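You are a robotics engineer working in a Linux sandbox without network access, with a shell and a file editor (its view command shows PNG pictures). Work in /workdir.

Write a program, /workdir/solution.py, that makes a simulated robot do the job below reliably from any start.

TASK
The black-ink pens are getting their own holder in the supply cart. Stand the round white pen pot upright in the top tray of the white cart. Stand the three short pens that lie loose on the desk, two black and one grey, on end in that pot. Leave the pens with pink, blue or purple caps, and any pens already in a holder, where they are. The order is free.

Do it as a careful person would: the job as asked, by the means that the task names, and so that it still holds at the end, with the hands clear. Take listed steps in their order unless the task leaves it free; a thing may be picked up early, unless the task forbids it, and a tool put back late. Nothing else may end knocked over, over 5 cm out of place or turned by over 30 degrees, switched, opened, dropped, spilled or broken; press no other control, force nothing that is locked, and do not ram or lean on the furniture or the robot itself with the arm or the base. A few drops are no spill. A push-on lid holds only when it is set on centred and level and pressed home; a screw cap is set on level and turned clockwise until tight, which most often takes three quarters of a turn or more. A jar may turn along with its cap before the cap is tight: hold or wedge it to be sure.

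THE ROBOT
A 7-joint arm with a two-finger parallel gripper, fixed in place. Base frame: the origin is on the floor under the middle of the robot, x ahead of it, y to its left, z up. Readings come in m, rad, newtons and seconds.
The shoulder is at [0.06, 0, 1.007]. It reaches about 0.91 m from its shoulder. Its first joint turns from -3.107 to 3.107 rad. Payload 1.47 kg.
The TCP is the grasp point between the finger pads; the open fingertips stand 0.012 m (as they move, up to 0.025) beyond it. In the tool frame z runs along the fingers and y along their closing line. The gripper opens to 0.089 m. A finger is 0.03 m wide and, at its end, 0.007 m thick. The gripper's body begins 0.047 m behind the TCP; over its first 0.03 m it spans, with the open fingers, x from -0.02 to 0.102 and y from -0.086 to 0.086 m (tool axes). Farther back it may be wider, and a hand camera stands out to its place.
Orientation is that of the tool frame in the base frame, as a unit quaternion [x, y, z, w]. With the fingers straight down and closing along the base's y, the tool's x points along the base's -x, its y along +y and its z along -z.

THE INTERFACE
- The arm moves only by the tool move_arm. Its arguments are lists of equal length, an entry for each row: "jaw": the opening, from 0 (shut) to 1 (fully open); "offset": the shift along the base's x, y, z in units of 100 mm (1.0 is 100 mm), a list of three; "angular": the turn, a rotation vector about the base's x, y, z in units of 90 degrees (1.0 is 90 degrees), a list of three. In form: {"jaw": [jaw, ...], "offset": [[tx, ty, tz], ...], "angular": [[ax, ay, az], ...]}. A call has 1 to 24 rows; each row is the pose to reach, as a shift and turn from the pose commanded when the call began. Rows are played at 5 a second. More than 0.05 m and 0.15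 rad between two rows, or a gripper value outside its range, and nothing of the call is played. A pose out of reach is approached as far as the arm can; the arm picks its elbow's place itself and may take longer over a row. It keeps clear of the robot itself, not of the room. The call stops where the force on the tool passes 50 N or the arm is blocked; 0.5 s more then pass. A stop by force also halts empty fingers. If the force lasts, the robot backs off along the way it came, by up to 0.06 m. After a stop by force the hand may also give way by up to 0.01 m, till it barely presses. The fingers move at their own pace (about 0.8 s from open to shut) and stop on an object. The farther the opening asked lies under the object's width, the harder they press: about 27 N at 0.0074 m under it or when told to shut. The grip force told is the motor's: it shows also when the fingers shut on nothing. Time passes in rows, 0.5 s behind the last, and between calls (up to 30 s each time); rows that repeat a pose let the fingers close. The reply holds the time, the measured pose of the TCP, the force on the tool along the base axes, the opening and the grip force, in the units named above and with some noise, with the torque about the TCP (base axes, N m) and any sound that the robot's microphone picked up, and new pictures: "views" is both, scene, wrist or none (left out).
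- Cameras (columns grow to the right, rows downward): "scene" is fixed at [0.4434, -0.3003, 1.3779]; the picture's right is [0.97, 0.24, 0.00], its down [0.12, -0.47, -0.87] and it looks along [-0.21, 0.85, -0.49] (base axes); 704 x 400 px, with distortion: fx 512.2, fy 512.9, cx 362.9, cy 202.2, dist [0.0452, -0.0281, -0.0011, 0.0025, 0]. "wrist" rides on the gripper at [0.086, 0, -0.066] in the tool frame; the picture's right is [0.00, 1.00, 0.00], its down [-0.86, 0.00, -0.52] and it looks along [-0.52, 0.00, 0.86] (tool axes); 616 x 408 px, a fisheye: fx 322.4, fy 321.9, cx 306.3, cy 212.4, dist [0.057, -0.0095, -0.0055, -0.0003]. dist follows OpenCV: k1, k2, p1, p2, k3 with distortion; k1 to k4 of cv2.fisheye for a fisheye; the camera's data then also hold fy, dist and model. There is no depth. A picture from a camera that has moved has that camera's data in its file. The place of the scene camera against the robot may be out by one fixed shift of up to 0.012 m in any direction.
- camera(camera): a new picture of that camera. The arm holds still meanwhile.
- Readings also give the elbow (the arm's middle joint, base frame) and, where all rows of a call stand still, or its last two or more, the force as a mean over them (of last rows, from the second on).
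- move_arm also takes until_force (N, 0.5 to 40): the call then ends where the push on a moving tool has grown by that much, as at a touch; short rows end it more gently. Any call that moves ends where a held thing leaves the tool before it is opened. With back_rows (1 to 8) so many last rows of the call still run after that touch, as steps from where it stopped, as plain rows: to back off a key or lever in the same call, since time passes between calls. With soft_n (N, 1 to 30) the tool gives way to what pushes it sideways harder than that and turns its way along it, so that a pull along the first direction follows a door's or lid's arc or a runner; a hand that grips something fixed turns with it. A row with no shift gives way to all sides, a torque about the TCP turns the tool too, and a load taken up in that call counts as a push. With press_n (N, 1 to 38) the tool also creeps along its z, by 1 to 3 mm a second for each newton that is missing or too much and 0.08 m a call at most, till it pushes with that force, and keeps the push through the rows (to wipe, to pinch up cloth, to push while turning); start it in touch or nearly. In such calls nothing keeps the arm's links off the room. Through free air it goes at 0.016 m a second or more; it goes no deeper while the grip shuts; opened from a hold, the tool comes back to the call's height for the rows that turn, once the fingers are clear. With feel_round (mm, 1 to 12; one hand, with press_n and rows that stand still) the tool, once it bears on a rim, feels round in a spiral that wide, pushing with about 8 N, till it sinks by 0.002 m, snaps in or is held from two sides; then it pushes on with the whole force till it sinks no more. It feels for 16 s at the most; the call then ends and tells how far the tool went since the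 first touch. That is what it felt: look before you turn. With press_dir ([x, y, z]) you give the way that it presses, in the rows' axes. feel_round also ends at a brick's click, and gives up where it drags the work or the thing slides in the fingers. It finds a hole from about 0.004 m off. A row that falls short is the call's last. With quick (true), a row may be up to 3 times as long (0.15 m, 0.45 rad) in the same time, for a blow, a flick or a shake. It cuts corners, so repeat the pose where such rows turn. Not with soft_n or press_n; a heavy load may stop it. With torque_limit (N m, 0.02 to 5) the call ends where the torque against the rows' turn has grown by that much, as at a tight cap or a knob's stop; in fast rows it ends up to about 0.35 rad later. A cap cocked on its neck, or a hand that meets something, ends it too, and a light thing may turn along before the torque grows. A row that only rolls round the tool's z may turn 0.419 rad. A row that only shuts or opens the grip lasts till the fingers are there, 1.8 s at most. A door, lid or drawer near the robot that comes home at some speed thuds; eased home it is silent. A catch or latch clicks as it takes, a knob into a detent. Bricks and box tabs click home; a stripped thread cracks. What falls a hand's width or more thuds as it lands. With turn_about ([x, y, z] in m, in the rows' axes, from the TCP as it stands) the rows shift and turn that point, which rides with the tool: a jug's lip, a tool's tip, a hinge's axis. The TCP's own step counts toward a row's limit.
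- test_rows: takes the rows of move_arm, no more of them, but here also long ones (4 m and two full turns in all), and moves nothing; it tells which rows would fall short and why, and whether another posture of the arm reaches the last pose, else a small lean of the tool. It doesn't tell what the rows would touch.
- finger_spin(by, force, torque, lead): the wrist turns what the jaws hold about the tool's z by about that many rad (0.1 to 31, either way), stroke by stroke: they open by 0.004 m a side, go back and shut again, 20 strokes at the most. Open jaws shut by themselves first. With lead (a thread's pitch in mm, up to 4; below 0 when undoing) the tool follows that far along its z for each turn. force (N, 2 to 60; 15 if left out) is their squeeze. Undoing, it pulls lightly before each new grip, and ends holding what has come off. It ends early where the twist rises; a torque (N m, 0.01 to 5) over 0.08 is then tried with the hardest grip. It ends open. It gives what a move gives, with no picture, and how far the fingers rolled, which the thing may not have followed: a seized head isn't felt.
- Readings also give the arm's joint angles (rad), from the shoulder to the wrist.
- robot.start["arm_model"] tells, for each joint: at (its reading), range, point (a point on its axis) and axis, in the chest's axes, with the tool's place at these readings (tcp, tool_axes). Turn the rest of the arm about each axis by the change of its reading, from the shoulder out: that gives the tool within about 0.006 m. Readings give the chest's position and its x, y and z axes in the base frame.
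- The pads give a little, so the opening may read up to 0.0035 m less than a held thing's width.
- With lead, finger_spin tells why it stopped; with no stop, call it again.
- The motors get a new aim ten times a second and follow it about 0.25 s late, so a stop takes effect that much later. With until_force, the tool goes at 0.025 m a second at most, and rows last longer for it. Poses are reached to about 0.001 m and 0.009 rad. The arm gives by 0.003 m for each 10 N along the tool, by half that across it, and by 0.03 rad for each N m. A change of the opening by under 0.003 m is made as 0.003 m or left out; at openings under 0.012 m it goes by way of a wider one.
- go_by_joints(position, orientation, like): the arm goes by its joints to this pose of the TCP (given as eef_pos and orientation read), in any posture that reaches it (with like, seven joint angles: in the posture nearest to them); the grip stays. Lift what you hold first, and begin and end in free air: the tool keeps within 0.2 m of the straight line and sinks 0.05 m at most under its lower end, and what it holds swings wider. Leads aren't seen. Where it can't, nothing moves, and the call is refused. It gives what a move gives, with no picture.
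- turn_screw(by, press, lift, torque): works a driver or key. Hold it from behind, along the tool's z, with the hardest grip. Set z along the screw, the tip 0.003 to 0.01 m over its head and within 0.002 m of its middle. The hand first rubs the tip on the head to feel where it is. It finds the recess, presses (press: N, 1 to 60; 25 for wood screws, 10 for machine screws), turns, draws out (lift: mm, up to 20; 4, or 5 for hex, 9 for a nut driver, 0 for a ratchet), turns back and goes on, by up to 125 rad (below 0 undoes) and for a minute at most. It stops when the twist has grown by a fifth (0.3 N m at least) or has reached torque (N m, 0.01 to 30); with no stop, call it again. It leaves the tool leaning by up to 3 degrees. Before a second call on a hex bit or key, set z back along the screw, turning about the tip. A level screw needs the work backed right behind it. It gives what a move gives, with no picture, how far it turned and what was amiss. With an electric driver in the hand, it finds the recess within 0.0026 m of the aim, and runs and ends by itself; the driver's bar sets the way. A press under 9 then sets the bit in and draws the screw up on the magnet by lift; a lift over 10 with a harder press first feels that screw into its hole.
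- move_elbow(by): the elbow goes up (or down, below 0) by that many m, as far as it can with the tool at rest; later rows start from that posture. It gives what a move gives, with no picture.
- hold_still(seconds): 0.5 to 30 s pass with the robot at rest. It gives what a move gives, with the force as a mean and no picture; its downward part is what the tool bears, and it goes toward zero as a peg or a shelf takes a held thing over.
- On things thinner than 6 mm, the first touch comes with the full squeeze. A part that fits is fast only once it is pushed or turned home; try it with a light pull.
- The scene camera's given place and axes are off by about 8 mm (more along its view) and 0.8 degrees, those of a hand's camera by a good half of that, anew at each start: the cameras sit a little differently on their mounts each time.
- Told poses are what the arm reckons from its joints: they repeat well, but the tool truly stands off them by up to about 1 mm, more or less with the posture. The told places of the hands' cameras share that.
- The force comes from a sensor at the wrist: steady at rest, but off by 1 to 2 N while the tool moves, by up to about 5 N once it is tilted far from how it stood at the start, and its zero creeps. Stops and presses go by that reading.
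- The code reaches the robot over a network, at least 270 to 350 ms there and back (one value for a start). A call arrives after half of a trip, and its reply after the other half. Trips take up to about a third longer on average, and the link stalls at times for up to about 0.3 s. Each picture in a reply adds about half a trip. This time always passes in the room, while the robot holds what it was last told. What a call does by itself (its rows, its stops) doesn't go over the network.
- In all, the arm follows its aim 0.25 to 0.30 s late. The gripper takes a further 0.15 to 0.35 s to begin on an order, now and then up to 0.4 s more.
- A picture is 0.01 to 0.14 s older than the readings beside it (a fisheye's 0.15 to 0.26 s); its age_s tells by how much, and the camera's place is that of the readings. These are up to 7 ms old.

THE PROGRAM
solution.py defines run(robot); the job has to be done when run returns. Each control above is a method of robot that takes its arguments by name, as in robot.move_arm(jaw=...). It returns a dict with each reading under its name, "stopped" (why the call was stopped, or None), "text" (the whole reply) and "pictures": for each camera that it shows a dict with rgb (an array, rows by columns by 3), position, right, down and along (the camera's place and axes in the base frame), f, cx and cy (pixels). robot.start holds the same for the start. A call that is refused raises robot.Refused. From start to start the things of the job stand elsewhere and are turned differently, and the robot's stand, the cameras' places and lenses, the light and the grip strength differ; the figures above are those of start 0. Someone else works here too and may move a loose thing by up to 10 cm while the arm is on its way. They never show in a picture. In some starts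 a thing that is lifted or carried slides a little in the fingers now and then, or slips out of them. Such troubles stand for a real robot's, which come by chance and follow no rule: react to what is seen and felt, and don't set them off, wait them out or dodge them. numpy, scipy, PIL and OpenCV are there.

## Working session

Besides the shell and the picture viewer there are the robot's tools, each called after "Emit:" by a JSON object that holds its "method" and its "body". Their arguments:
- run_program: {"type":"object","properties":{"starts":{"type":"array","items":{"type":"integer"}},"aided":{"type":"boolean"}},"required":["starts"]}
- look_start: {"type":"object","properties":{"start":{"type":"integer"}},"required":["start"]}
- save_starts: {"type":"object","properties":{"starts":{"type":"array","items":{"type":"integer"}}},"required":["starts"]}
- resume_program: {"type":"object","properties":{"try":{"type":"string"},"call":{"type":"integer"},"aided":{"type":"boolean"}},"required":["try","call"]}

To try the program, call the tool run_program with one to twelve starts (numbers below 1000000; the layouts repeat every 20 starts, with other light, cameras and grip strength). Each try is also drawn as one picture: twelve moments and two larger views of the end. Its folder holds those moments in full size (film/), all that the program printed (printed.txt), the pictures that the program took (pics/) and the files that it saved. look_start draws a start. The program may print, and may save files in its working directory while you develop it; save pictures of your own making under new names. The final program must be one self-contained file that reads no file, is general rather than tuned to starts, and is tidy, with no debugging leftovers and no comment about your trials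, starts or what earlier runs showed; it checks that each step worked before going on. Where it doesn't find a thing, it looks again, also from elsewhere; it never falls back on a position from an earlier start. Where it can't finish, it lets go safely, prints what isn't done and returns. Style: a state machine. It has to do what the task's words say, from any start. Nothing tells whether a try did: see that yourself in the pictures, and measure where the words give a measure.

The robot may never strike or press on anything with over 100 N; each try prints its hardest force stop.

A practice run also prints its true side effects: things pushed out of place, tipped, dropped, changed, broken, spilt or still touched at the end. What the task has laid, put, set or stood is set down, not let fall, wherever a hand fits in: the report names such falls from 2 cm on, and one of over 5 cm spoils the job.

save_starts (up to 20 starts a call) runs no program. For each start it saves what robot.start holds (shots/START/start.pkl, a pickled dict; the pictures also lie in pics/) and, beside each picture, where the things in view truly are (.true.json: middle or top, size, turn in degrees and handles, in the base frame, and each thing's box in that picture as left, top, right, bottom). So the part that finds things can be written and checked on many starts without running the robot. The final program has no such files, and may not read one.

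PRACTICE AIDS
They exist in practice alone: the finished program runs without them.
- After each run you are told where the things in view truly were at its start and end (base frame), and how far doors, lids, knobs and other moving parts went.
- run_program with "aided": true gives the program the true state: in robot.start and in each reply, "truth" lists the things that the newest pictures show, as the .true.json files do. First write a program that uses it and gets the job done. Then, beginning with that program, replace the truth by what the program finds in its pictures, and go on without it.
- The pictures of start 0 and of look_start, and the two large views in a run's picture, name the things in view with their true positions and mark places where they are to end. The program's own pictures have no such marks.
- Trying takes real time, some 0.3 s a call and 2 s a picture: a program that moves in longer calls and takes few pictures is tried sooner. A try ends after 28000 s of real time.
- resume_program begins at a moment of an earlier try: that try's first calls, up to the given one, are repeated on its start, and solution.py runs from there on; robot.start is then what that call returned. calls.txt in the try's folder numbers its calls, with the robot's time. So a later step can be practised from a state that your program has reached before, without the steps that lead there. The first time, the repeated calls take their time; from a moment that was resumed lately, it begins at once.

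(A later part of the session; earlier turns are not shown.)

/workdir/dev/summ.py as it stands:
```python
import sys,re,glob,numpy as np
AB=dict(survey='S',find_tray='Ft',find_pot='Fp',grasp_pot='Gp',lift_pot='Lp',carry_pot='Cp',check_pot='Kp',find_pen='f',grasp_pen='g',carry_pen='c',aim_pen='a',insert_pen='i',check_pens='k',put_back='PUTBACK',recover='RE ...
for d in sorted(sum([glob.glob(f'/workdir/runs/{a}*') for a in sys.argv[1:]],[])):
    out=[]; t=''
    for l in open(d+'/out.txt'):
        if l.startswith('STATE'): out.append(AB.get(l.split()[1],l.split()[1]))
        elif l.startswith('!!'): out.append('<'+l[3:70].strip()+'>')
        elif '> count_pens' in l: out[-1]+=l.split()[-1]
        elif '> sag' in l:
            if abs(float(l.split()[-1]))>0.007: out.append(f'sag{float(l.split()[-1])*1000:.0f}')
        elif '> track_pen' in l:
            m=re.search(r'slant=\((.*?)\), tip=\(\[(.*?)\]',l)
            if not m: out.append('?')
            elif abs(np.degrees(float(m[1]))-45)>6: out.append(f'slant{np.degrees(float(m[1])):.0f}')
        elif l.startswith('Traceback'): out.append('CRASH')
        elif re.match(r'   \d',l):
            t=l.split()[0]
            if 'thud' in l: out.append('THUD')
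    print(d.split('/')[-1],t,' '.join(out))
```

Emit:
{"method": "run_program", "body": {"starts": [11,12,15,17], "aided": true}}

```text
start 11: the program ran to its end; ended at 286 s after 113 calls; force stops 0; side effects: none; picture: runs/008_start11/film.png
truly, at the start (base frame, m): pen pot middle [0.572, 0.635, 0.809], turned -142.0 degrees; cart top tray top [0.05, 0.65, 0.692], turned 0.0 degrees; drawing pen middle [0.5, 0.412, 0.766], turned 0.0 degrees; drawing pen middle [0.58, 0.442, 0.766], turned 0.0 degrees; fineliner middle [0.65, 0.439, 0.765], turned 0.0 degrees; brush pen cap middle [0.121, 0.643, 0.855], turned -75.0 degrees; brush pen cap middle [0.136, 0.643, 0.855], turned -105.0 degrees; brush pen cap middle [0.15, 0.643, 0.855], turned -35.0 degrees; brush pen cap middle [0.165, 0.643, 0.855], turned 5.0 degrees; brush pen cap middle [0.185, 0.643, 0.855], turned -50.0 degrees; brush pen cap middle [0.199, 0.643, 0.855], turned 5.0 degrees; brush pen cap middle [0.106, 0.657, 0.855], turned -58.0 degrees; brush pen cap middle [0.141, 0.657, 0.855], turned -9.0 degrees; brush pen cap middle [0.155, 0.657, 0.855], turned -160.0 degrees; brush pen cap middle [0.214, 0.643, 0.855], turned -50.0 degrees; brush pen cap middle [0.121, 0.662, 0.855], turned 18.0 degrees
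truly, at the end (base frame, m): pen pot middle [-0.012, 0.648, 0.741], turned -97.0 degrees; cart top tray top [0.05, 0.65, 0.692], turned 0.0 degrees; drawing pen middle [0.0, 0.648, 0.763], turned 125.0 degrees; drawing pen middle [-0.001, 0.66, 0.765], turned 124.0 degrees; fineliner middle [0.008, 0.638, 0.766], turned 91.0 degrees; brush pen cap middle [0.106, 0.657, 0.855], turned -58.0 degrees; brush pen cap middle [0.106, 0.672, 0.855], turned -57.0 degrees; brush pen cap middle [0.121, 0.643, 0.855], turned -75.0 degrees; brush pen cap middle [0.106, 0.686, 0.855], turned -84.0 degrees; brush pen cap middle [0.121, 0.662, 0.855], turned 18.0 degrees; brush pen cap middle [0.121, 0.676, 0.855], turned 0.0 degrees; brush pen cap middle [0.136, 0.643, 0.855], turned -105.0 degrees; brush pen cap middle [0.106, 0.705, 0.855], turned -104.0 degrees; brush pen cap middle [0.121, 0.691, 0.855], turned -125.0 degrees; brush pen cap middle [0.141, 0.657, 0.855], turned -9.0 degrees; brush pen cap middle [0.136, 0.672, 0.855], turned -37.0 degrees
The pot stands in the top tray with the three pens in it.

start 12: the program ran to its end; ended at 311 s after 125 calls; force stops 0; side effects: none; picture: runs/008_start12/film.png
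truly, at the start (base frame, m): pen pot middle [0.481, 0.608, 0.809], turned -34.0 degrees; cart top tray top [0.05, 0.65, 0.692], turned 0.0 degrees; drawing pen middle [0.5, 0.412, 0.766], turned 0.0 degrees; drawing pen middle [0.58, 0.442, 0.766], turned 0.0 degrees; fineliner middle [0.65, 0.439, 0.765], turned 0.0 degrees
truly, at the end (base frame, m): pen pot middle [-0.024, 0.65, 0.741], turned 9.0 degrees; cart top tray top [0.05, 0.65, 0.692], turned 0.0 degrees; drawing pen middle [-0.012, 0.65, 0.763], turned 114.0 degrees; drawing pen middle [-0.014, 0.661, 0.764], turned 145.0 degrees; fineliner middle [-0.004, 0.639, 0.766], turned 94.0 degrees; brush pen cap middle [0.106, 0.657, 0.855], turned -58.0 degrees; brush pen cap middle [0.106, 0.672, 0.855], turned -57.0 degrees; brush pen cap middle [0.121, 0.643, 0.855], turned -75.0 degrees; brush pen cap middle [0.106, 0.686, 0.855], turned -84.0 degrees; brush pen cap middle [0.121, 0.662, 0.855], turned 18.0 degrees; brush pen cap middle [0.121, 0.676, 0.855], turned 0.0 degrees; brush pen cap middle [0.136, 0.643, 0.855], turned -105.0 degrees; brush pen cap middle [0.106, 0.705, 0.855], turned -104.0 degrees; brush pen cap middle [0.121, 0.691, 0.855], turned -125.0 degrees; brush pen cap middle [0.141, 0.657, 0.855], turned -9.0 degrees; brush pen cap middle [0.136, 0.672, 0.855], turned -37.0 degrees
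The pot stands in the top tray with the three pens in it.

start 15: the program ran to its end; ended at 293 s after 116 calls; force stops 0; side effects: none; picture: runs/008_start15/film.png
truly, at the start (base frame, m): pen pot middle [0.561, 0.595, 0.809], turned 160.0 degrees; cart top tray top [0.0, 0.65, 0.692], turned 0.0 degrees; drawing pen middle [0.45, 0.412, 0.766], turned 0.0 degrees; drawing pen middle [0.53, 0.442, 0.766], turned 0.0 degrees; fineliner middle [0.6, 0.439, 0.765], turned 0.0 degrees; brush pen cap middle [0.071, 0.643, 0.855], turned -75.0 degrees; brush pen cap middle [0.086, 0.643, 0.855], turned -105.0 degrees; brush pen cap middle [0.1, 0.643, 0.855], turned -35.0 degrees; brush pen cap middle [0.056, 0.657, 0.855], turned -58.0 degrees; brush pen cap middle [0.115, 0.643, 0.855], turned 5.0 degrees; brush pen cap middle [0.071, 0.662, 0.855], turned 18.0 degrees; brush pen cap middle [0.091, 0.657, 0.855], turned -9.0 degrees; brush pen cap middle [0.056, 0.672, 0.855], turned -57.0 degrees; brush pen cap middle [0.105, 0.657, 0.855], turned -160.0 degrees; brush pen cap middle [0.135, 0.643, 0.855], turned -50.0 degrees; brush pen cap middle [0.12, 0.657, 0.855], turned -46.0 degrees
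truly, at the end (base frame, m): pen pot middle [-0.073, 0.648, 0.741], turned -148.0 degrees; cart top tray top [0.0, 0.65, 0.692], turned 0.0 degrees; drawing pen middle [-0.06, 0.647, 0.763], turned 143.0 degrees; drawing pen middle [-0.058, 0.661, 0.767], turned 120.0 degrees; fineliner middle [-0.052, 0.636, 0.767], turned 96.0 degrees; brush pen cap middle [0.056, 0.657, 0.855], turned -58.0 degrees; brush pen cap middle [0.071, 0.643, 0.855], turned -75.0 degrees; brush pen cap middle [0.056, 0.672, 0.855], turned -57.0 degrees; brush pen cap middle [0.071, 0.662, 0.855], turned 18.0 degrees; brush pen cap middle [0.056, 0.686, 0.855], turned -84.0 degrees; brush pen cap middle [0.086, 0.643, 0.855], turned -105.0 degrees; brush pen cap middle [0.071, 0.676, 0.855], turned 0.0 degrees; brush pen cap middle [0.056, 0.705, 0.855], turned -104.0 degrees; brush pen cap middle [0.071, 0.691, 0.855], turned -125.0 degrees; brush pen cap middle [0.091, 0.657, 0.855], turned -9.0 degrees; brush pen cap middle [0.086, 0.672, 0.855], turned -37.0 degrees
The pot stands in the top tray with the three pens in it.

start 17: the program ran to its end; ended at 293 s after 113 calls; force stops 0; side effects: none; picture: runs/008_start17/film.png
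truly, at the start (base frame, m): pen pot middle [0.575, 0.254, 0.809], turned 62.0 degrees; cart top tray top [0.05, 0.6, 0.692], turned 0.0 degrees; drawing pen middle [0.5, 0.362, 0.766], turned 0.0 degrees; drawing pen middle [0.58, 0.392, 0.766], turned 0.0 degrees; fineliner middle [0.65, 0.389, 0.765], turned 0.0 degrees; brush pen cap middle [0.228, 0.593, 0.855], turned 15.0 degrees; brush pen cap middle [0.214, 0.593, 0.855], turned -50.0 degrees; brush pen cap middle [0.199, 0.593, 0.855], turned 5.0 degrees; brush pen cap middle [0.185, 0.593, 0.855], turned -50.0 degrees; brush pen cap middle [0.243, 0.607, 0.855], turned 80.0 degrees; brush pen cap middle [0.228, 0.607, 0.855], turned -23.0 degrees; brush pen cap middle [0.214, 0.607, 0.855], turned 85.0 degrees; brush pen cap middle [0.165, 0.593, 0.855], turned 5.0 degrees; brush pen cap middle [0.199, 0.612, 0.855], turned -72.0 degrees; brush pen cap middle [0.185, 0.607, 0.855], turned -70.0 degrees; brush pen cap middle [0.243, 0.622, 0.855], turned -129.0 degrees
truly, at the end (base frame, m): pen pot middle [-0.017, 0.603, 0.741], turned 133.0 degrees; cart top tray top [0.05, 0.6, 0.692], turned 0.0 degrees; drawing pen middle [-0.004, 0.601, 0.763], turned 128.0 degrees; drawing pen middle [-0.006, 0.613, 0.764], turned 133.0 degrees; fineliner middle [-0.003, 0.589, 0.763], turned 90.0 degrees; brush pen cap middle [0.106, 0.607, 0.855], turned -58.0 degrees; brush pen cap middle [0.106, 0.622, 0.855], turned -57.0 degrees; brush pen cap middle [0.106, 0.636, 0.855], turned -84.0 degrees; brush pen cap middle [0.106, 0.655, 0.855], turned -104.0 degrees; brush pen cap middle [0.121, 0.593, 0.855], turned -75.0 degrees; brush pen cap middle [0.121, 0.612, 0.855], turned 18.0 degrees; brush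 pen cap middle [0.121, 0.626, 0.855], turned 0.0 degrees; brush pen cap middle [0.106, 0.67, 0.855], turned -125.0 degrees; brush pen cap middle [0.121, 0.641, 0.855], turned -125.0 degrees; brush pen cap middle [0.121, 0.655, 0.855], turned 84.0 degrees; brush pen cap middle [0.106, 0.684, 0.855], turned -96.0 degrees
The pot stands in the top tray with the three pens in it.
```

```bash
cd /workdir/dev; python summ.py 008
```

```text
008_start11 285.7 S Ft Fp Gp Lp Cp Kp f g c a i k1 f g c a i k2 f g c a i k3 <The pot stands in the top tray with the three pens in it.>
008_start12 311.2 S Ft Fp Gp Lp Cp Kp f g c a i k1 f g c a slant38 i slant38 k2 f g c a i k3 <The pot stands in the top tray with the three pens in it.>
008_start15 292.7 S <by_joints refused Pose(tcp=array([-0.2203,  0.4141,  1.15  ]), head> <by_joints refused Pose(tcp=array([-0.2203,  0.4141,  1.15  ]), head> Ft Fp Gp Lp Cp Kp f g c a i k1 f g c a slant37 i slant37 k2 f g c a i k3 <The pot stands in the top tray with the three pens in it.>
008_start17 292.6 S Ft Fp Gp Lp Cp Kp f g c a i k1 f g c a i k2 f g c a i k3 <The pot stands in the top tray with the three pens in it.>
```

```bash
cd /workdir/dev && cat build.sh && wc -l part_*.py && cat part_const.py
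```

```text
#!/bin/bash
cd /workdir/dev
cat part_const.py part_vision.py part_arm.py part_job.py > final.py
if [ "$1" = dev ]; then cat final.py part_debug.py > ../solution.py; else cp final.py ../solution.py; fi
python -m pyflakes final.py 2>/dev/null; python -c "import ast;ast.parse(open('/workdir/solution.py').read())"; awk 'length>120{print FILENAME": "FNR" too long"}' final.py; wc -l final.py
  161 part_arm.py
  141 part_const.py
   47 part_debug.py
  393 part_job.py
  290 part_vision.py
 1032 total
"""Stand the white pen pot in the cart's top tray, then stand the three short pens in it.

Things are found with the wrist camera, in top-down maps of the planes they lie in.
A hand pose is a TCP position, a heading (the way the camera side faces) and a tilt
(0 with the fingers straight down, positive when they point along the heading).
"""
from collections import Counter, namedtuple
from contextlib import suppress
from enum import Enum, auto
from itertools import product

import cv2
import numpy as np
from scipy import ndimage
from scipy.spatial.transform import Rotation

deg = np.radians
UP = np.array([0.0, 0.0, 1.0])
SHOULDER = np.array([0.06, 0.0, 1.007])

# The furniture and the things (m). Heights are confirmed by touch before they matter.
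DESK_Z = 0.76
TRAY_FLOOR_Z = 0.692
TRAY_RIM_Z = 0.792
TRAY_HALF = np.array([0.208, 0.148])
TRAY_CORNER = 0.05
POT_RADIUS = 0.041
POT_HEIGHT = 0.098
POT_BASE = 0.006
PEN_RADIUS = 0.0055
PEN_LENGTH = 0.138
PEN_COUNT = 3

# How the things are handled.
FULL_OPENING = 0.089
PAD_CORNER = np.array([-0.015, 0.0, 0.0245])  # tool axes: what meets the desk in a tilted pinch
PEN_GRIP = 0.018                              # from the pen's end
PEN_JAW = 0.28
PEN_LEAN = deg(17)                            # from upright, while it goes into the pot
PEN_LANES = (0.0, 0.016, -0.016)              # side by side across the pot
POT_CARRY_RIM_Z = 1.025                       # its base then clears what stands in the cart
SAFE_Z = 1.05
SAFE_RADIUS = 0.6                             # what the arm reaches at that height

Pose = namedtuple("Pose", "tcp heading tilt")
Tray = namedtuple("Tray", "centre angle score")
Pot = namedtuple("Pot", "rim score")
Pen = namedtuple("Pen", "centre angle")
Hold = namedtuple("Hold", "point slant tip")  # of a pen, in tool axes; slant from z toward x


# ---------------------------------------------------------------- geometry

def wrap(angle):
    return (angle + np.pi) % (2 * np.pi) - np.pi


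def towards(angle):
    """The level unit vector(s) at this angle from the base's x."""
    return np.stack([np.cos(angle), np.sin(angle), np.zeros_like(angle)], -1)


def turn_z(angle):
    return Rotation.from_euler("z", angle).as_matrix()


def at_height(point, z):
    return np.array([point[0], point[1], z])


def gap(a, b):
    """Level distance between points."""
    return np.linalg.norm(np.subtract(a, b)[..., :2], axis=-1)


def azimuth(point):
    return np.arctan2(point[1] - SHOULDER[1], point[0] - SHOULDER[0])


def polar(angle, radius, z):
    return at_height(SHOULDER + radius * towards(angle), z)


def within(radius, point):
    """The point, drawn in toward the shoulder if it lies farther out than radius."""
    return polar(azimuth(point), min(gap(point, SHOULDER), radius), point[2])


def ring(count):
    return towards(np.arange(count) * 2 * np.pi / count)


def steps(half, step):
    count = int(round(half / step))
    return np.arange(-count, count + 1) * step


def lattice(xs, ys, zs=(0.0,)):
    """All points with these coordinates, as an array [y, x, z, 3]."""
    return np.stack(np.meshgrid(xs, ys, zs), -1)


def sheet(xs, ys):
    return lattice(xs, ys)[:, :, 0]


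def climb(score, start, stages):
    """Coarse-to-fine grid search in three numbers; a stage is (half widths, step sizes)."""
    best = np.array(start, float)
    for halves, sizes in stages:
        trials = best + lattice(*map(steps, halves, sizes)).reshape(-1, 3)
        scores = np.concatenate([score(batch) for batch in np.array_split(trials, len(trials) // 400 + 1)])
        best = trials[scores.argmax()]
    return best, scores.max()


def hand_frame(heading, tilt):
    ahead = towards(heading)
    x = np.cos(tilt) * ahead + np.sin(tilt) * UP
    z = np.sin(tilt) * ahead - np.cos(tilt) * UP
    return np.column_stack([x, np.cross(z, x), z])


def slanted(slant):
    """The unit vector(s) in the tool's x-z plane at this angle from its z."""
    return np.stack([np.sin(slant), np.zeros_like(slant), np.cos(slant)], -1)


def placing(point, target, heading, tilt):
    """The pose that brings a point given in tool axes to the target."""
    return Pose(target - hand_frame(heading, tilt) @ point, heading, tilt)


def shifted(pose, offset):
    return pose._replace(tcp=pose.tcp + offset)


def in_tray(tray, point):
    return (abs((point - tray.centre) @ turn_z(tray.angle))[:2] < TRAY_HALF).all()
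```

```bash
cd /workdir/dev && cat part_vision.py
```

```text
# ---------------------------------------------------------------- vision

class View:
    """A wrist picture with its camera and the tool's pose."""

    def __init__(self, picture, tcp, frame, mount_error):
        self.rgb = picture["rgb"].astype(np.float32)
        self.tcp, self.frame = tcp, frame
        self.told_origin, self.mount_error = np.array(picture["position"]), mount_error
        self.axes = np.array([picture["right"], picture["down"], picture["along"]])
        self.focal = np.array([picture["f"], picture["fy"]])
        self.middle = np.array([picture["cx"], picture["cy"]])
        self.lens = [*picture["dist"][::-1], 1.0]

    @property
    def origin(self):
        return self.told_origin + self.frame @ self.mount_error

    def sample(self, image, points):
        """The image's values where these base-frame points show; NaN outside the picture."""
        local = (points - self.origin) @ self.axes.T
        off_axis = np.maximum(np.hypot(local[..., 0], local[..., 1]), 1e-9)
        angle = np.minimum(np.arctan2(off_axis, local[..., 2]), 1.5)
        scale = angle * np.polyval(self.lens, angle ** 2) / off_axis
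        pixels = (local[..., :2] * scale[..., None] * self.focal + self.middle).astype(np.float32)
        pixels = pixels.reshape(len(points), -1, 2)
        values = cv2.remap(image, pixels[..., 0], pixels[..., 1], cv2.INTER_LINEAR,
                           borderMode=cv2.BORDER_CONSTANT, borderValue=(np.nan,) * 3)
        return values.reshape(points.shape[:-1] + image.shape[2:])

    def colour(self, blur=0.7):
        """Log colour, in which a change of light or colour cast is only an offset."""
        return np.log(cv2.GaussianBlur(self.rgb, (0, 0), blur) + 8)

    def grey(self):
        return self.colour(0.8).mean(2)

    def whiteness(self, blur=0.7):
        """The blue channel, where white stands out most from wood."""
        return np.ascontiguousarray(self.colour(blur)[..., 2])

    def footprint(self, z, cell):
        """A grid of points on the level plane z under the middle of the picture."""
        height = self.origin[2] - z
        centre = self.origin + self.axes[2] * height / max(-self.axes[2, 2], 0.7)
        span = steps(1.15 * height, cell)
        return sheet(span, span) + at_height(centre, z)


def match(field, cell, points, weights, angles):
    """Best score and turn of a template of weighted points at each cell of a map."""
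    half = int(np.linalg.norm(points, axis=1).max() / cell) + 2
    best = np.full(field.shape, -np.inf, np.float32)
    turn = np.zeros(field.shape)
    for angle in angles:
        column, row, _ = (np.round(points @ turn_z(angle).T / cell).astype(int) + half).T
        kernel = np.zeros((2 * half + 1, 2 * half + 1), np.float32)
        np.add.at(kernel, (row, column), weights)
        score = cv2.filter2D(field, -1, kernel, borderType=cv2.BORDER_CONSTANT)
        turn[score > best] = angle
        best = np.maximum(best, score)
    return best, turn


def peaks(score, floor, spacing, count):
    rows, columns = np.nonzero((score == ndimage.maximum_filter(score, spacing)) & (score > floor))
    return sorted(zip(rows, columns), key=lambda cell: -score[cell])[:count]


def match_rim(view, z, cell, width, band, angles):
    """Scores a bright rim, given as inner, middle and outer outlines, all over the plane z."""
    grid = view.footprint(z, cell)
    around = view.whiteness(0.7 + width * view.focal[0] / (view.origin[2] - z))
    ridges = np.nan_to_num(np.tanh(view.sample(view.whiteness() - around, grid) / 0.08))
    weights = np.repeat([-0.25, 0.5, -0.25], band.shape[1]) / band.shape[1]
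    return (grid, *match(ridges, cell, band.reshape(-1, 3), weights, angles))


def rim_contrast(view, image, bands):
    """Per outline point, -1 to 1: how much brighter a rim is than both its sides."""
    inner, middle, outer = np.moveaxis(view.sample(image, bands), 1, 0)
    return np.nan_to_num(np.tanh((middle - inner) / 0.25) + np.tanh((middle - outer) / 0.25)) / 2


FINGER_EDGES = [  # from, to, outward: the outline of an open finger, in tool axes
    ((0.017, 0.0515, -0.0022), (0.017, 0.0515, 0.0068), (0, 1, 0)),
    ((0.017, 0.0474, 0.0098), (0.017, 0.0505, 0.0098), (1, 0, 0)),
    ((0.0122, 0.0444, 0.0102), (-0.0098, 0.0444, 0.0102), (0, -1, 0)),
    ((-0.0126, 0.0444, 0.0058), (-0.0126, 0.0444, -0.0222), (0, -1, 0)),
]


def mount_error(views):
    """How far the camera sits from where it is taken to be (tool axes), from the open fingers' outline.

    The fingers stay dark in every picture while the background changes, so they
    stand out in the brightest-of-all composite.
    """
    view = views[0]
    composite = np.max([other.grey() for other in views], 0)
    edge = np.concatenate([np.linspace(a, b, 8) for a, b, _ in FINGER_EDGES])
    outward = 0.0004 * np.repeat([normal for _, _, normal in FINGER_EDGES], 8, 0)
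    sides = np.stack([edge + outward, edge - outward])
    sides = np.concatenate([sides, sides * [1, -1, 1]], 1)

    def score(errors):
        points = (sides - errors[:, None, None]) @ view.frame.T + view.tcp
        outside, inside = np.moveaxis(view.sample(composite, points), 1, 0)
        return np.nan_to_num(outside - inside).mean(1)

    return climb(score, np.zeros(3), [((0.015, 0.015, 0.024), [0.0015] * 3),
                                      ([0.003] * 3, [0.0005] * 3), ([0.0006] * 3, [0.0002] * 3)])[0]


POT_BAND = np.array([0.0366, 0.0395, 0.0424])[:, None, None] * ring(64)


def fit_pot(view, guess, rise=0.0):
    """The pot whose rim's centre is near a guess; its height is free within +-rise."""
    image = view.whiteness(0.6)

    def score(centres):
        return rim_contrast(view, image, centres[:, None, None] + POT_BAND).mean(1)

    return Pot(*climb(score, guess, [((0.006, 0.006, rise), (0.001, 0.001, 0.002)),
                                     ((0.0015, 0.0015, min(rise, 0.003)), (0.0003, 0.0003, 0.0005))]))


def pot_candidates(view, floor_z):
    grid, score, _ = match_rim(view, floor_z + POT_HEIGHT, 0.0015, 0.003, POT_BAND, [0.0])
    return [fit_pot(view, grid[cell]) for cell in peaks(score, 0.05, 9, 5)]


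def best_of(finds, least):
    return max((find for find in finds if find and find.score > least),
               key=lambda find: find.score, default=None)


def hollow_against_wood(view, rim):
    """Whether a rim encloses something darker and less yellow than what lies round it."""
    radii = np.array([0.01, 0.02, 0.03, 0.055, 0.06, 0.07])[:, None, None]
    colours = np.nan_to_num(view.sample(view.colour(), rim + radii * ring(24)))
    red, green, blue = np.subtract(*np.median(colours.reshape(2, -1, 3), 1))
    return blue - red > 0.08 and red + green + blue < 0


def find_pot_on_desk(view, least=0.4):
    return best_of([pot for pot in pot_candidates(view, DESK_Z) if hollow_against_wood(view, pot.rim)], least)


def find_pot_in_tray(view, tray):
    return best_of([pot for pot in pot_candidates(view, TRAY_FLOOR_Z) if in_tray(tray, pot.rim)], 0.35)


def count_pens_in_pot(view, rim):
    """Pens that stand in the pot lean on its rim; each hides its own width of it."""
    radii = np.array([0.0388, 0.0395, 0.0402])[:, None, None]
    white = np.nan_to_num(view.sample(view.whiteness(0.5), rim + radii * ring(240))).max(0)
    hidden = (ndimage.grey_closing(white, 61, mode="wrap") - white > 0.33).astype(int)
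    hidden = ndimage.grey_opening(ndimage.grey_closing(hidden, 9, mode="wrap"), 7, mode="wrap")
    return int(hidden.mean() * np.pi * radii.mean() / PEN_RADIUS + 0.3)


def tray_outline(margin):
    """Points round the tray's rim, moved outward by margin, in the tray's axes."""
    box = TRAY_HALF - TRAY_CORNER
    points = []
    for quarter, corner in enumerate(box * [[1, 1], [-1, 1], [-1, -1], [1, -1]]):
        arc = towards((quarter + np.linspace(0, 1, 7)) * np.pi / 2)
        points.extend([*corner, 0] + (TRAY_CORNER + margin) * arc)
        side = towards((quarter + 2) * np.pi / 2)
        points.extend(points[-1] + np.arange(0.01, 2 * box[quarter % 2], 0.01)[:, None] * side)
    return np.array(points)


TRAY_BAND = np.array([tray_outline(margin) for margin in (-0.01, 0.0, 0.01)])
TRAY_EDGE = np.array([tray_outline(margin) for margin in (-0.004, 0.011)])


def find_tray(view, least=0.36):
    """The tray shows as a bright rim with white just inside it and mostly no white outside."""
    grid, score, turn = match_rim(view, TRAY_RIM_Z, 0.004, 0.01, TRAY_BAND, deg(np.arange(0, 180, 3)))
    image = view.whiteness(1.0)
    white = np.clip((image - np.percentile(image, 85) + 1.1) / 0.4, 0, 1)

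    def fit(poses):
        lines = np.array([np.vstack([TRAY_BAND, TRAY_EDGE]) @ turn_z(a).T + [x, y, TRAY_RIM_Z] for x, y, a in poses])
        inside, outside = np.moveaxis(view.sample(white, lines[:, 3:]), 1, 0)
        ridge, edge = rim_contrast(view, image, lines[:, :3]).mean(1), np.nan_to_num(inside - outside).mean(1)
        return np.minimum(ridge, (ridge + edge) / 2)

    fits = [climb(fit, [*grid[cell][:2], turn[cell]], [((0.009, 0.009, 0.03), (0.003, 0.003, 0.015))])
            for cell in peaks(score, 0.0, 5, 10)]
    return best_of([Tray(at_height(pose, TRAY_RIM_Z), pose[2], fitness) for pose, fitness in fits], least)


def free_spot(view, tray):
    """The point of the tray's floor farthest from walls and contents, and that distance."""
    cell = 0.004
    grid = sheet(*(steps(half - 0.02, cell) for half in TRAY_HALF)) @ turn_z(tray.angle).T
    grid += at_height(tray.centre, TRAY_FLOOR_Z)
    white = ndimage.grey_closing(np.nan_to_num(view.sample(view.colour().min(2), grid)), 5)
    bare = ndimage.binary_opening(white > np.percentile(white, 70) - 0.7, iterations=2)
    taken = ndimage.binary_opening(~bare, iterations=2)
    room = ndimage.distance_transform_edt(np.pad(~taken, 1))[1:-1, 1:-1] * cell
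    return grid[room > room.max() - cell].mean(0), room.max()


def pen_likeness(contrast):
    """0 to 1 from log colour against the wood: pens are darker and less yellow, shadows only darker."""
    return np.clip((contrast[..., 2] - contrast[..., 0] - 0.12 * contrast.mean(-1)) / 0.22, 0, 1)


def measure_pen(view, centre, angle):
    """Straightens a strip along a candidate; gives the Pen if it is a short, neutral, dark one."""
    along, across = steps(0.11, 0.001), steps(0.016, 0.0005)
    image = view.colour(0.5)
    core, flanks, middle = abs(across) < 0.003, abs(across) > 0.011, abs(along) < 0.055
    for _ in range(3):
        strip = view.sample(image, centre + sheet(along, across) @ turn_z(angle).T)
        if np.isnan(strip[:, abs(along) < 0.075]).any():
            return None
        ground = np.median(strip[flanks][:, middle], (0, 1))
        contrast = np.nan_to_num(strip - ground)
        weight = pen_likeness(contrast)[:, middle] ** 2 * (abs(across) < 0.009)[:, None] + 1e-6
        slope, offset = np.polyfit(along[middle], across @ weight / weight.sum(0), 1)
        profile = ndimage.median_filter(pen_likeness(contrast[core].mean(0)), 5)
        runs, _ = ndimage.label(profile > 0.5 * np.median(profile[middle]))
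        body = runs == np.bincount(runs[middle]).argmax()
        first, last = along[body][[0, -1]]
        centre = centre + turn_z(angle) @ [(first + last) / 2, offset, 0]
        angle += np.arctan(slope)
    if abs(last - first - PEN_LENGTH) > 0.017:
        return None
    colour = ndimage.uniform_filter1d(contrast[core].mean(0), 9, axis=0)
    tint = abs(colour @ [1, -2, 1])
    neutral = np.median(colour[middle] @ [-1, 0, 1]) < 0.5 and tint[middle].max() < 0.21
    dark = np.median(profile[middle]) > 0.6 and np.median(colour[middle]) < 0.15
    no_coloured_cap = tint[abs(abs(along) - (last - first) / 2 - 0.012) < 0.003].max() < 0.2
    on_wood = ground[0] > max(ground[2] - 0.05, np.percentile(image[..., 0], 75) - 0.6)
    return Pen(centre, angle) if neutral and dark and no_coloured_cap and on_wood else None


def find_pens(view):
    """The short black and grey pens that lie on the desk in full view."""
    cell = max(0.0015, (view.origin[2] - DESK_Z) / 160)
    grid = view.footprint(DESK_Z + PEN_RADIUS, cell)
    top = np.nan_to_num(view.sample(view.rgb, grid)).astype(np.uint8)
    contrast = np.log((cv2.GaussianBlur(top, (3, 3), 0) + 8.0) / (cv2.medianBlur(top, int(0.025 / cell) * 2 + 1) + 8.0))
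    body = sheet(steps(0.066, cell), steps(0.002, cell)).reshape(-1, 3)
    flanks = sheet(steps(0.066, cell), [-0.011, 0.011]).reshape(-1, 3)
    ends = sheet([-0.08, -0.076, 0.076, 0.08], [0.0]).reshape(-1, 3)
    weights = np.concatenate([np.full(len(part), share / len(part))
                              for part, share in ((body, 1.0), (flanks, -0.8), (ends, -0.3))])
    score, turn = match(pen_likeness(contrast).astype(np.float32), cell, np.vstack([body, flanks, ends]),
                        weights, deg(np.arange(0, 180, 4)))
    pens = []
    for spot in peaks(score, 0.25, 7, 16):
        pen = measure_pen(view, grid[spot], turn[spot])
        if pen and all(gap(pen.centre, other.centre) > 0.008 for other in pens):
            pens.append(pen)
    return pens


def lettering(view, image, hold, changes):
    """Normalised prints of a held pen's upper side, were it turned, slid and skewed by these changes."""
    turn, slide, skew = np.transpose(changes)
    along = np.arange(0.01, PEN_LENGTH - PEN_GRIP, 0.001) + slide[:, None]
    start = hold.point + 0.9 * PEN_RADIUS * slanted(hold.slant + turn + np.pi / 2)
    way = slanted(hold.slant + turn) + skew[:, None] * [0, 1, 0]
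    line = start[:, None] + along[..., None] * way[:, None]
    points = line[:, :, None] + sheet([0.0], steps(0.003, 0.001))[:, 0]
    prints = np.nan_to_num(view.sample(image, points @ view.frame.T + view.tcp))
    prints = (prints - ndimage.uniform_filter1d(prints, 15, axis=1)).reshape(len(changes), -1)
    return prints / (np.linalg.norm(prints, axis=1, keepdims=True) + 1e-6)


def track_pen(view, first_view, first_hold):
    """How a pen sits in the fingers now, from its lettering as seen when it was taken; None if unclear."""
    known = lettering(first_view, first_view.grey(), first_hold, np.zeros((1, 3)))[0]
    image = view.grey()
    (turn, slide, skew), score = climb(
        lambda changes: lettering(view, image, first_hold, changes) @ known, [-0.45, 0.0, 0.0],
        [((0.7, 0.018, 0.03), (0.02, 0.001, 0.015)), ((0.03, 0.002, 0.015), (0.005, 0.0005, 0.005))])
    slant = first_hold.slant + turn
    tip = first_hold.point + (PEN_LENGTH - PEN_GRIP + slide) * (slanted(slant) + [0, skew, 0])
    return Hold(first_hold.point, slant, tip) if score > 0.45 else None
```

```bash
cd /workdir/dev && cat part_arm.py part_debug.py
```

```text
# ---------------------------------------------------------------- the arm

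class Halt(Exception):
    """A step went wrong in a way that calls for a fresh look."""


class Impossible(Exception):
    """The job cannot be finished."""


class Kinematics:
    """Joint angles with the elbow up, from the arm's model."""

    def __init__(self, start):
        model, chest = start["arm_model"], np.array(start["chest position"])
        self.rest = np.array(model["at"])
        self.limits = np.array(model["range"]).T
        self.points = np.array(model["point"]) + chest
        self.axes = np.array(model["axis"])
        self.tcp = np.array(model["tcp"]) + chest
        self.frame = Rotation.from_quat(start["orientation"]).as_matrix()

    def forward(self, joints):
        turn, shift, points, axes = np.eye(3), np.zeros(3), [], []
        for point, axis, angle in zip(self.points, self.axes, joints - self.rest):
            points.append(turn @ point + shift)
            axes.append(turn @ axis)
            step = cv2.Rodrigues(axis * angle)[0]
            turn, shift = turn @ step, shift + turn @ (point - step @ point)
        tcp = turn @ self.tcp + shift
        return tcp, turn @ self.frame, np.cross(axes, tcp - np.array(points)).T, np.transpose(axes)

    def solve(self, pose, joints):
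        goal = hand_frame(pose.heading, pose.tilt)
        for _ in range(60):
            tcp, frame, linear, angular = self.forward(joints)
            error = np.r_[pose.tcp - tcp, 0.3 * cv2.Rodrigues(goal @ frame.T)[0].ravel(), -0.1 * joints[2]]
            if np.linalg.norm(error) < 5e-4:
                return joints
            jacobian = np.vstack([linear, 0.3 * angular, 0.1 * np.eye(7)[2]])
            step = np.linalg.solve(jacobian.T @ jacobian + 1e-4 * np.eye(7), jacobian.T @ error)
            joints = joints + step * min(1, 0.4 / abs(step).max())
        return None

    def posture(self, pose):
        bearing = azimuth(pose.tcp)
        easy = Pose(polar(bearing, np.clip(gap(pose.tcp, SHOULDER), 0.5, 0.6), pose.tcp[2]), pose.heading, 0.0)
        joints = self.solve(easy, np.array([bearing, 0.4, 0, 1.6, 0, 1.2, wrap(bearing - pose.heading)]))
        return None if joints is None else self.solve(pose, joints)

    def reaches(self, *poses, elbow_bend=0.4):
        """Whether all these poses leave the elbow bent and the joints in range."""
        return all(joints is not None and joints[3] > elbow_bend
                   and (joints > self.limits[0] + 0.1).all() and (joints < self.limits[1] - 0.1).all()
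                   for joints in map(self.posture, poses))


class Arm:
    """Moves that raise Halt where they do not arrive; guarded ones tell whether they touched."""

    def __init__(self, robot):
        self.robot = robot
        self.kinematics = Kinematics(robot.start)
        self.mount_error = np.zeros(3)  # shared with every View
        self.jaw = 1.0
        self.held = None  # the radius of the thing that the fingers were shut on
        self.note(robot.start)

    def note(self, reading):
        self.reading = reading
        self.tcp = np.array(reading["eef_pos"])
        self.frame = Rotation.from_quat(reading["orientation"]).as_matrix()

    @property
    def pose(self):
        heading = np.arctan2(self.frame[1, 1], self.frame[0, 1]) + np.pi / 2
        return Pose(self.tcp, heading, np.arctan2(self.frame[2, 0], -self.frame[2, 2]))

    def holds(self, radius):
        return self.held == radius and abs(self.reading["opening"] - 2 * radius) < 0.0035

    def play(self, rows, **options):
        for first in range(0, len(rows), 24):
            part = rows[first:first + 24]
            turns = [Rotation.from_matrix(frame @ self.frame.T).as_rotvec() for _, frame in part]
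            self.note(self.robot.move_arm(
                jaw=[self.jaw] * len(part), offset=[((tcp - self.tcp) * 10).tolist() for tcp, _ in part],
                angular=(np.array(turns) / deg(90)).tolist(), **options))
            stop = self.reading["stopped"]
            if stop and "until_force" in options:
                return True
            if stop or np.linalg.norm(self.tcp - part[-1][0]) > 0.008:
                raise Halt(stop or "the arm fell short of its aim")
        return False

    def sweep(self, goal, step, encode, decode, **options):
        """Moves evenly in the coordinates that encode gives, in rows at most step long."""
        ends = np.array([[*encode(pose.tcp), wrap(pose.heading - azimuth(pose.tcp)) + azimuth(pose.tcp), pose.tilt]
                         for pose in (self.pose, goal)])
        trace = np.array([decode(*place[:3]) for place in np.linspace(*ends, 21)])
        length = 20 * np.linalg.norm(np.diff(trace, axis=0), axis=1).max()
        count = int(max(length / step, np.linalg.norm(ends[1, 3:] - ends[0, 3:]) / 0.11)) + 1
        rows = [(decode(*place[:3]), hand_frame(*place[3:])) for place in np.linspace(*ends, count + 1)[1:]]
        return self.play(rows + rows[-1:], **options)

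    def line(self, goal, step=0.03, **options):
        return self.sweep(goal, step, tuple, lambda *tcp: np.array(tcp), **options)

    def swing(self, goal):
        """Goes round the shoulder."""
        self.sweep(goal, 0.035, lambda tcp: (azimuth(tcp), gap(tcp, SHOULDER), tcp[2]), polar)

    def shift(self, offset, step=0.03, **options):
        return self.line(shifted(self.pose, offset), step, **options)

    def rise(self):
        """Goes straight up until clear of the things, then on to the safe height."""
        if self.tcp[2] < 0.9:
            self.shift((0.92 - self.tcp[2]) * UP, 0.02)
        if self.tcp[2] < SAFE_Z - 0.01:
            self.line(self.pose._replace(tcp=within(SAFE_RADIUS, at_height(self.tcp, SAFE_Z))))

    def feel(self, contact, force, creep):
        """Goes toward a pose at which a touch is due, the last of the way in rows of creep."""
        return (self.line(shifted(contact, 0.008 * UP), 0.005, until_force=force)
                or self.line(shifted(contact, -0.008 * UP), creep, until_force=force))

    def by_joints(self, goal):
        joints = self.kinematics.posture(goal)
        if joints is None:
            return False
        orientation = Rotation.from_matrix(hand_frame(goal.heading, goal.tilt)).as_quat()
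        try:
            self.note(self.robot.go_by_joints(
                position=goal.tcp.tolist(), orientation=orientation.tolist(), like=joints.tolist()))
        except self.robot.Refused:
            return False
        if self.reading["stopped"]:
            raise Halt(self.reading["stopped"])
        return True

    def travel(self, goal):
        """Goes through free air, by the joints where it can, so that the elbow ends up."""
        between = (azimuth(self.tcp) + azimuth(goal.tcp)) / 2
        halfway = Pose(polar(between, SAFE_RADIUS, SAFE_Z), between, deg(30))
        if not (self.by_joints(goal) or self.by_joints(halfway) and self.by_joints(goal)):
            self.swing(goal)

    def take(self, radius):
        self.grip(0, radius)
        return self.holds(radius)

    def grip(self, jaw, held=None):
        self.jaw, self.held = jaw, held
        self.play([(self.tcp, self.frame)] * 3)

    def look(self):
        self.play([(self.tcp, self.frame)], views="wrist")
        return View(self.reading["pictures"]["wrist"], self.tcp, self.frame, self.mount_error)




# ======== DEV ONLY
import pickle as _pk, builtins as _b, traceback as _tb
_LOG=[]; _OUT=open('out.txt','w'); _ST=['']
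def _w(*a): _OUT.write(' '.join(map(str,a))+'\n'); _OUT.flush()
def print(*a): _w('!!',*a); _b.print(*[str(x)[:90] for x in a])
np.set_printoptions(precision=4,suppress=True,linewidth=200)
_note=Arm.note
def _note2(self,L):
    _note(self,L)
    _w('  ',L['t'],self.tcp,np.degrees(self.pose[1:]).round(0),'F',L['force'],'op',L['opening'],np.round(L['joint angles'],2),str(L.get('stopped') or '')[:70],L.get('heard','') or '')
    if 'wrist' in (L.get('pictures') or {}):
        _LOG.append(dict(tag=_ST[0],pic=L['pictures']['wrist'],truth=L.get('truth',[]),err=self.mount_error.copy(),read={k:v for k,v in L.items() if k not in('truth','pictures')}))
        for x in L.get('truth',[]):
            if x['name'] in('pen pot','drawing pen','fineliner'):
                rel=(np.array(x['centre'])-self.tcp)@self.frame
                if np.linalg.norm(rel)<0.2: _w('      see',len(_LOG)-1,x['name'],x['centre'],x['yaw'],x['tilt'],'tool',(rel*1000).round(1))
Arm.note=_note2
def _wrap_state(name):
    f=getattr(Job,name)
    def g(self):
        _ST[0]=name; _w('STATE',name); return f(self)
    setattr(Job,name,g)
for _s in State:
    if _s is not State.DONE: _wrap_state(_s.name.lower())
def _wrap_fn(name):
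    f=globals()[name]
    def g(*a,**k):
        r=f(*a,**k); _w('    >',name,len(_LOG)-1,str(r).replace('array','').replace('np.float64','').replace('np.float32','')); return r
    globals()[name]=g
for _n in 'find_tray find_pot_on_desk find_pot_in_tray find_pens track_pen count_pens_in_pot free_spot mount_error'.split(): _wrap_fn(_n)
_sag=Job.pot_sag
def _sag2(self):
    r=_sag(self); _w('    > sag',round(r,4)); return r
Job.pot_sag=_sag2
_bj=Arm.by_joints
def _bj2(self,g):
    r=_bj(self,g)
    if not r: _w('!! by_joints refused',g,self.kinematics.posture(g))
    return r
Arm.by_joints=_bj2
_run=run
def run(robot):
    try: _run(robot)
    except Exception: _w(_tb.format_exc()); raise
    finally: _pk.dump(_LOG,open('log.pkl','wb'))
```

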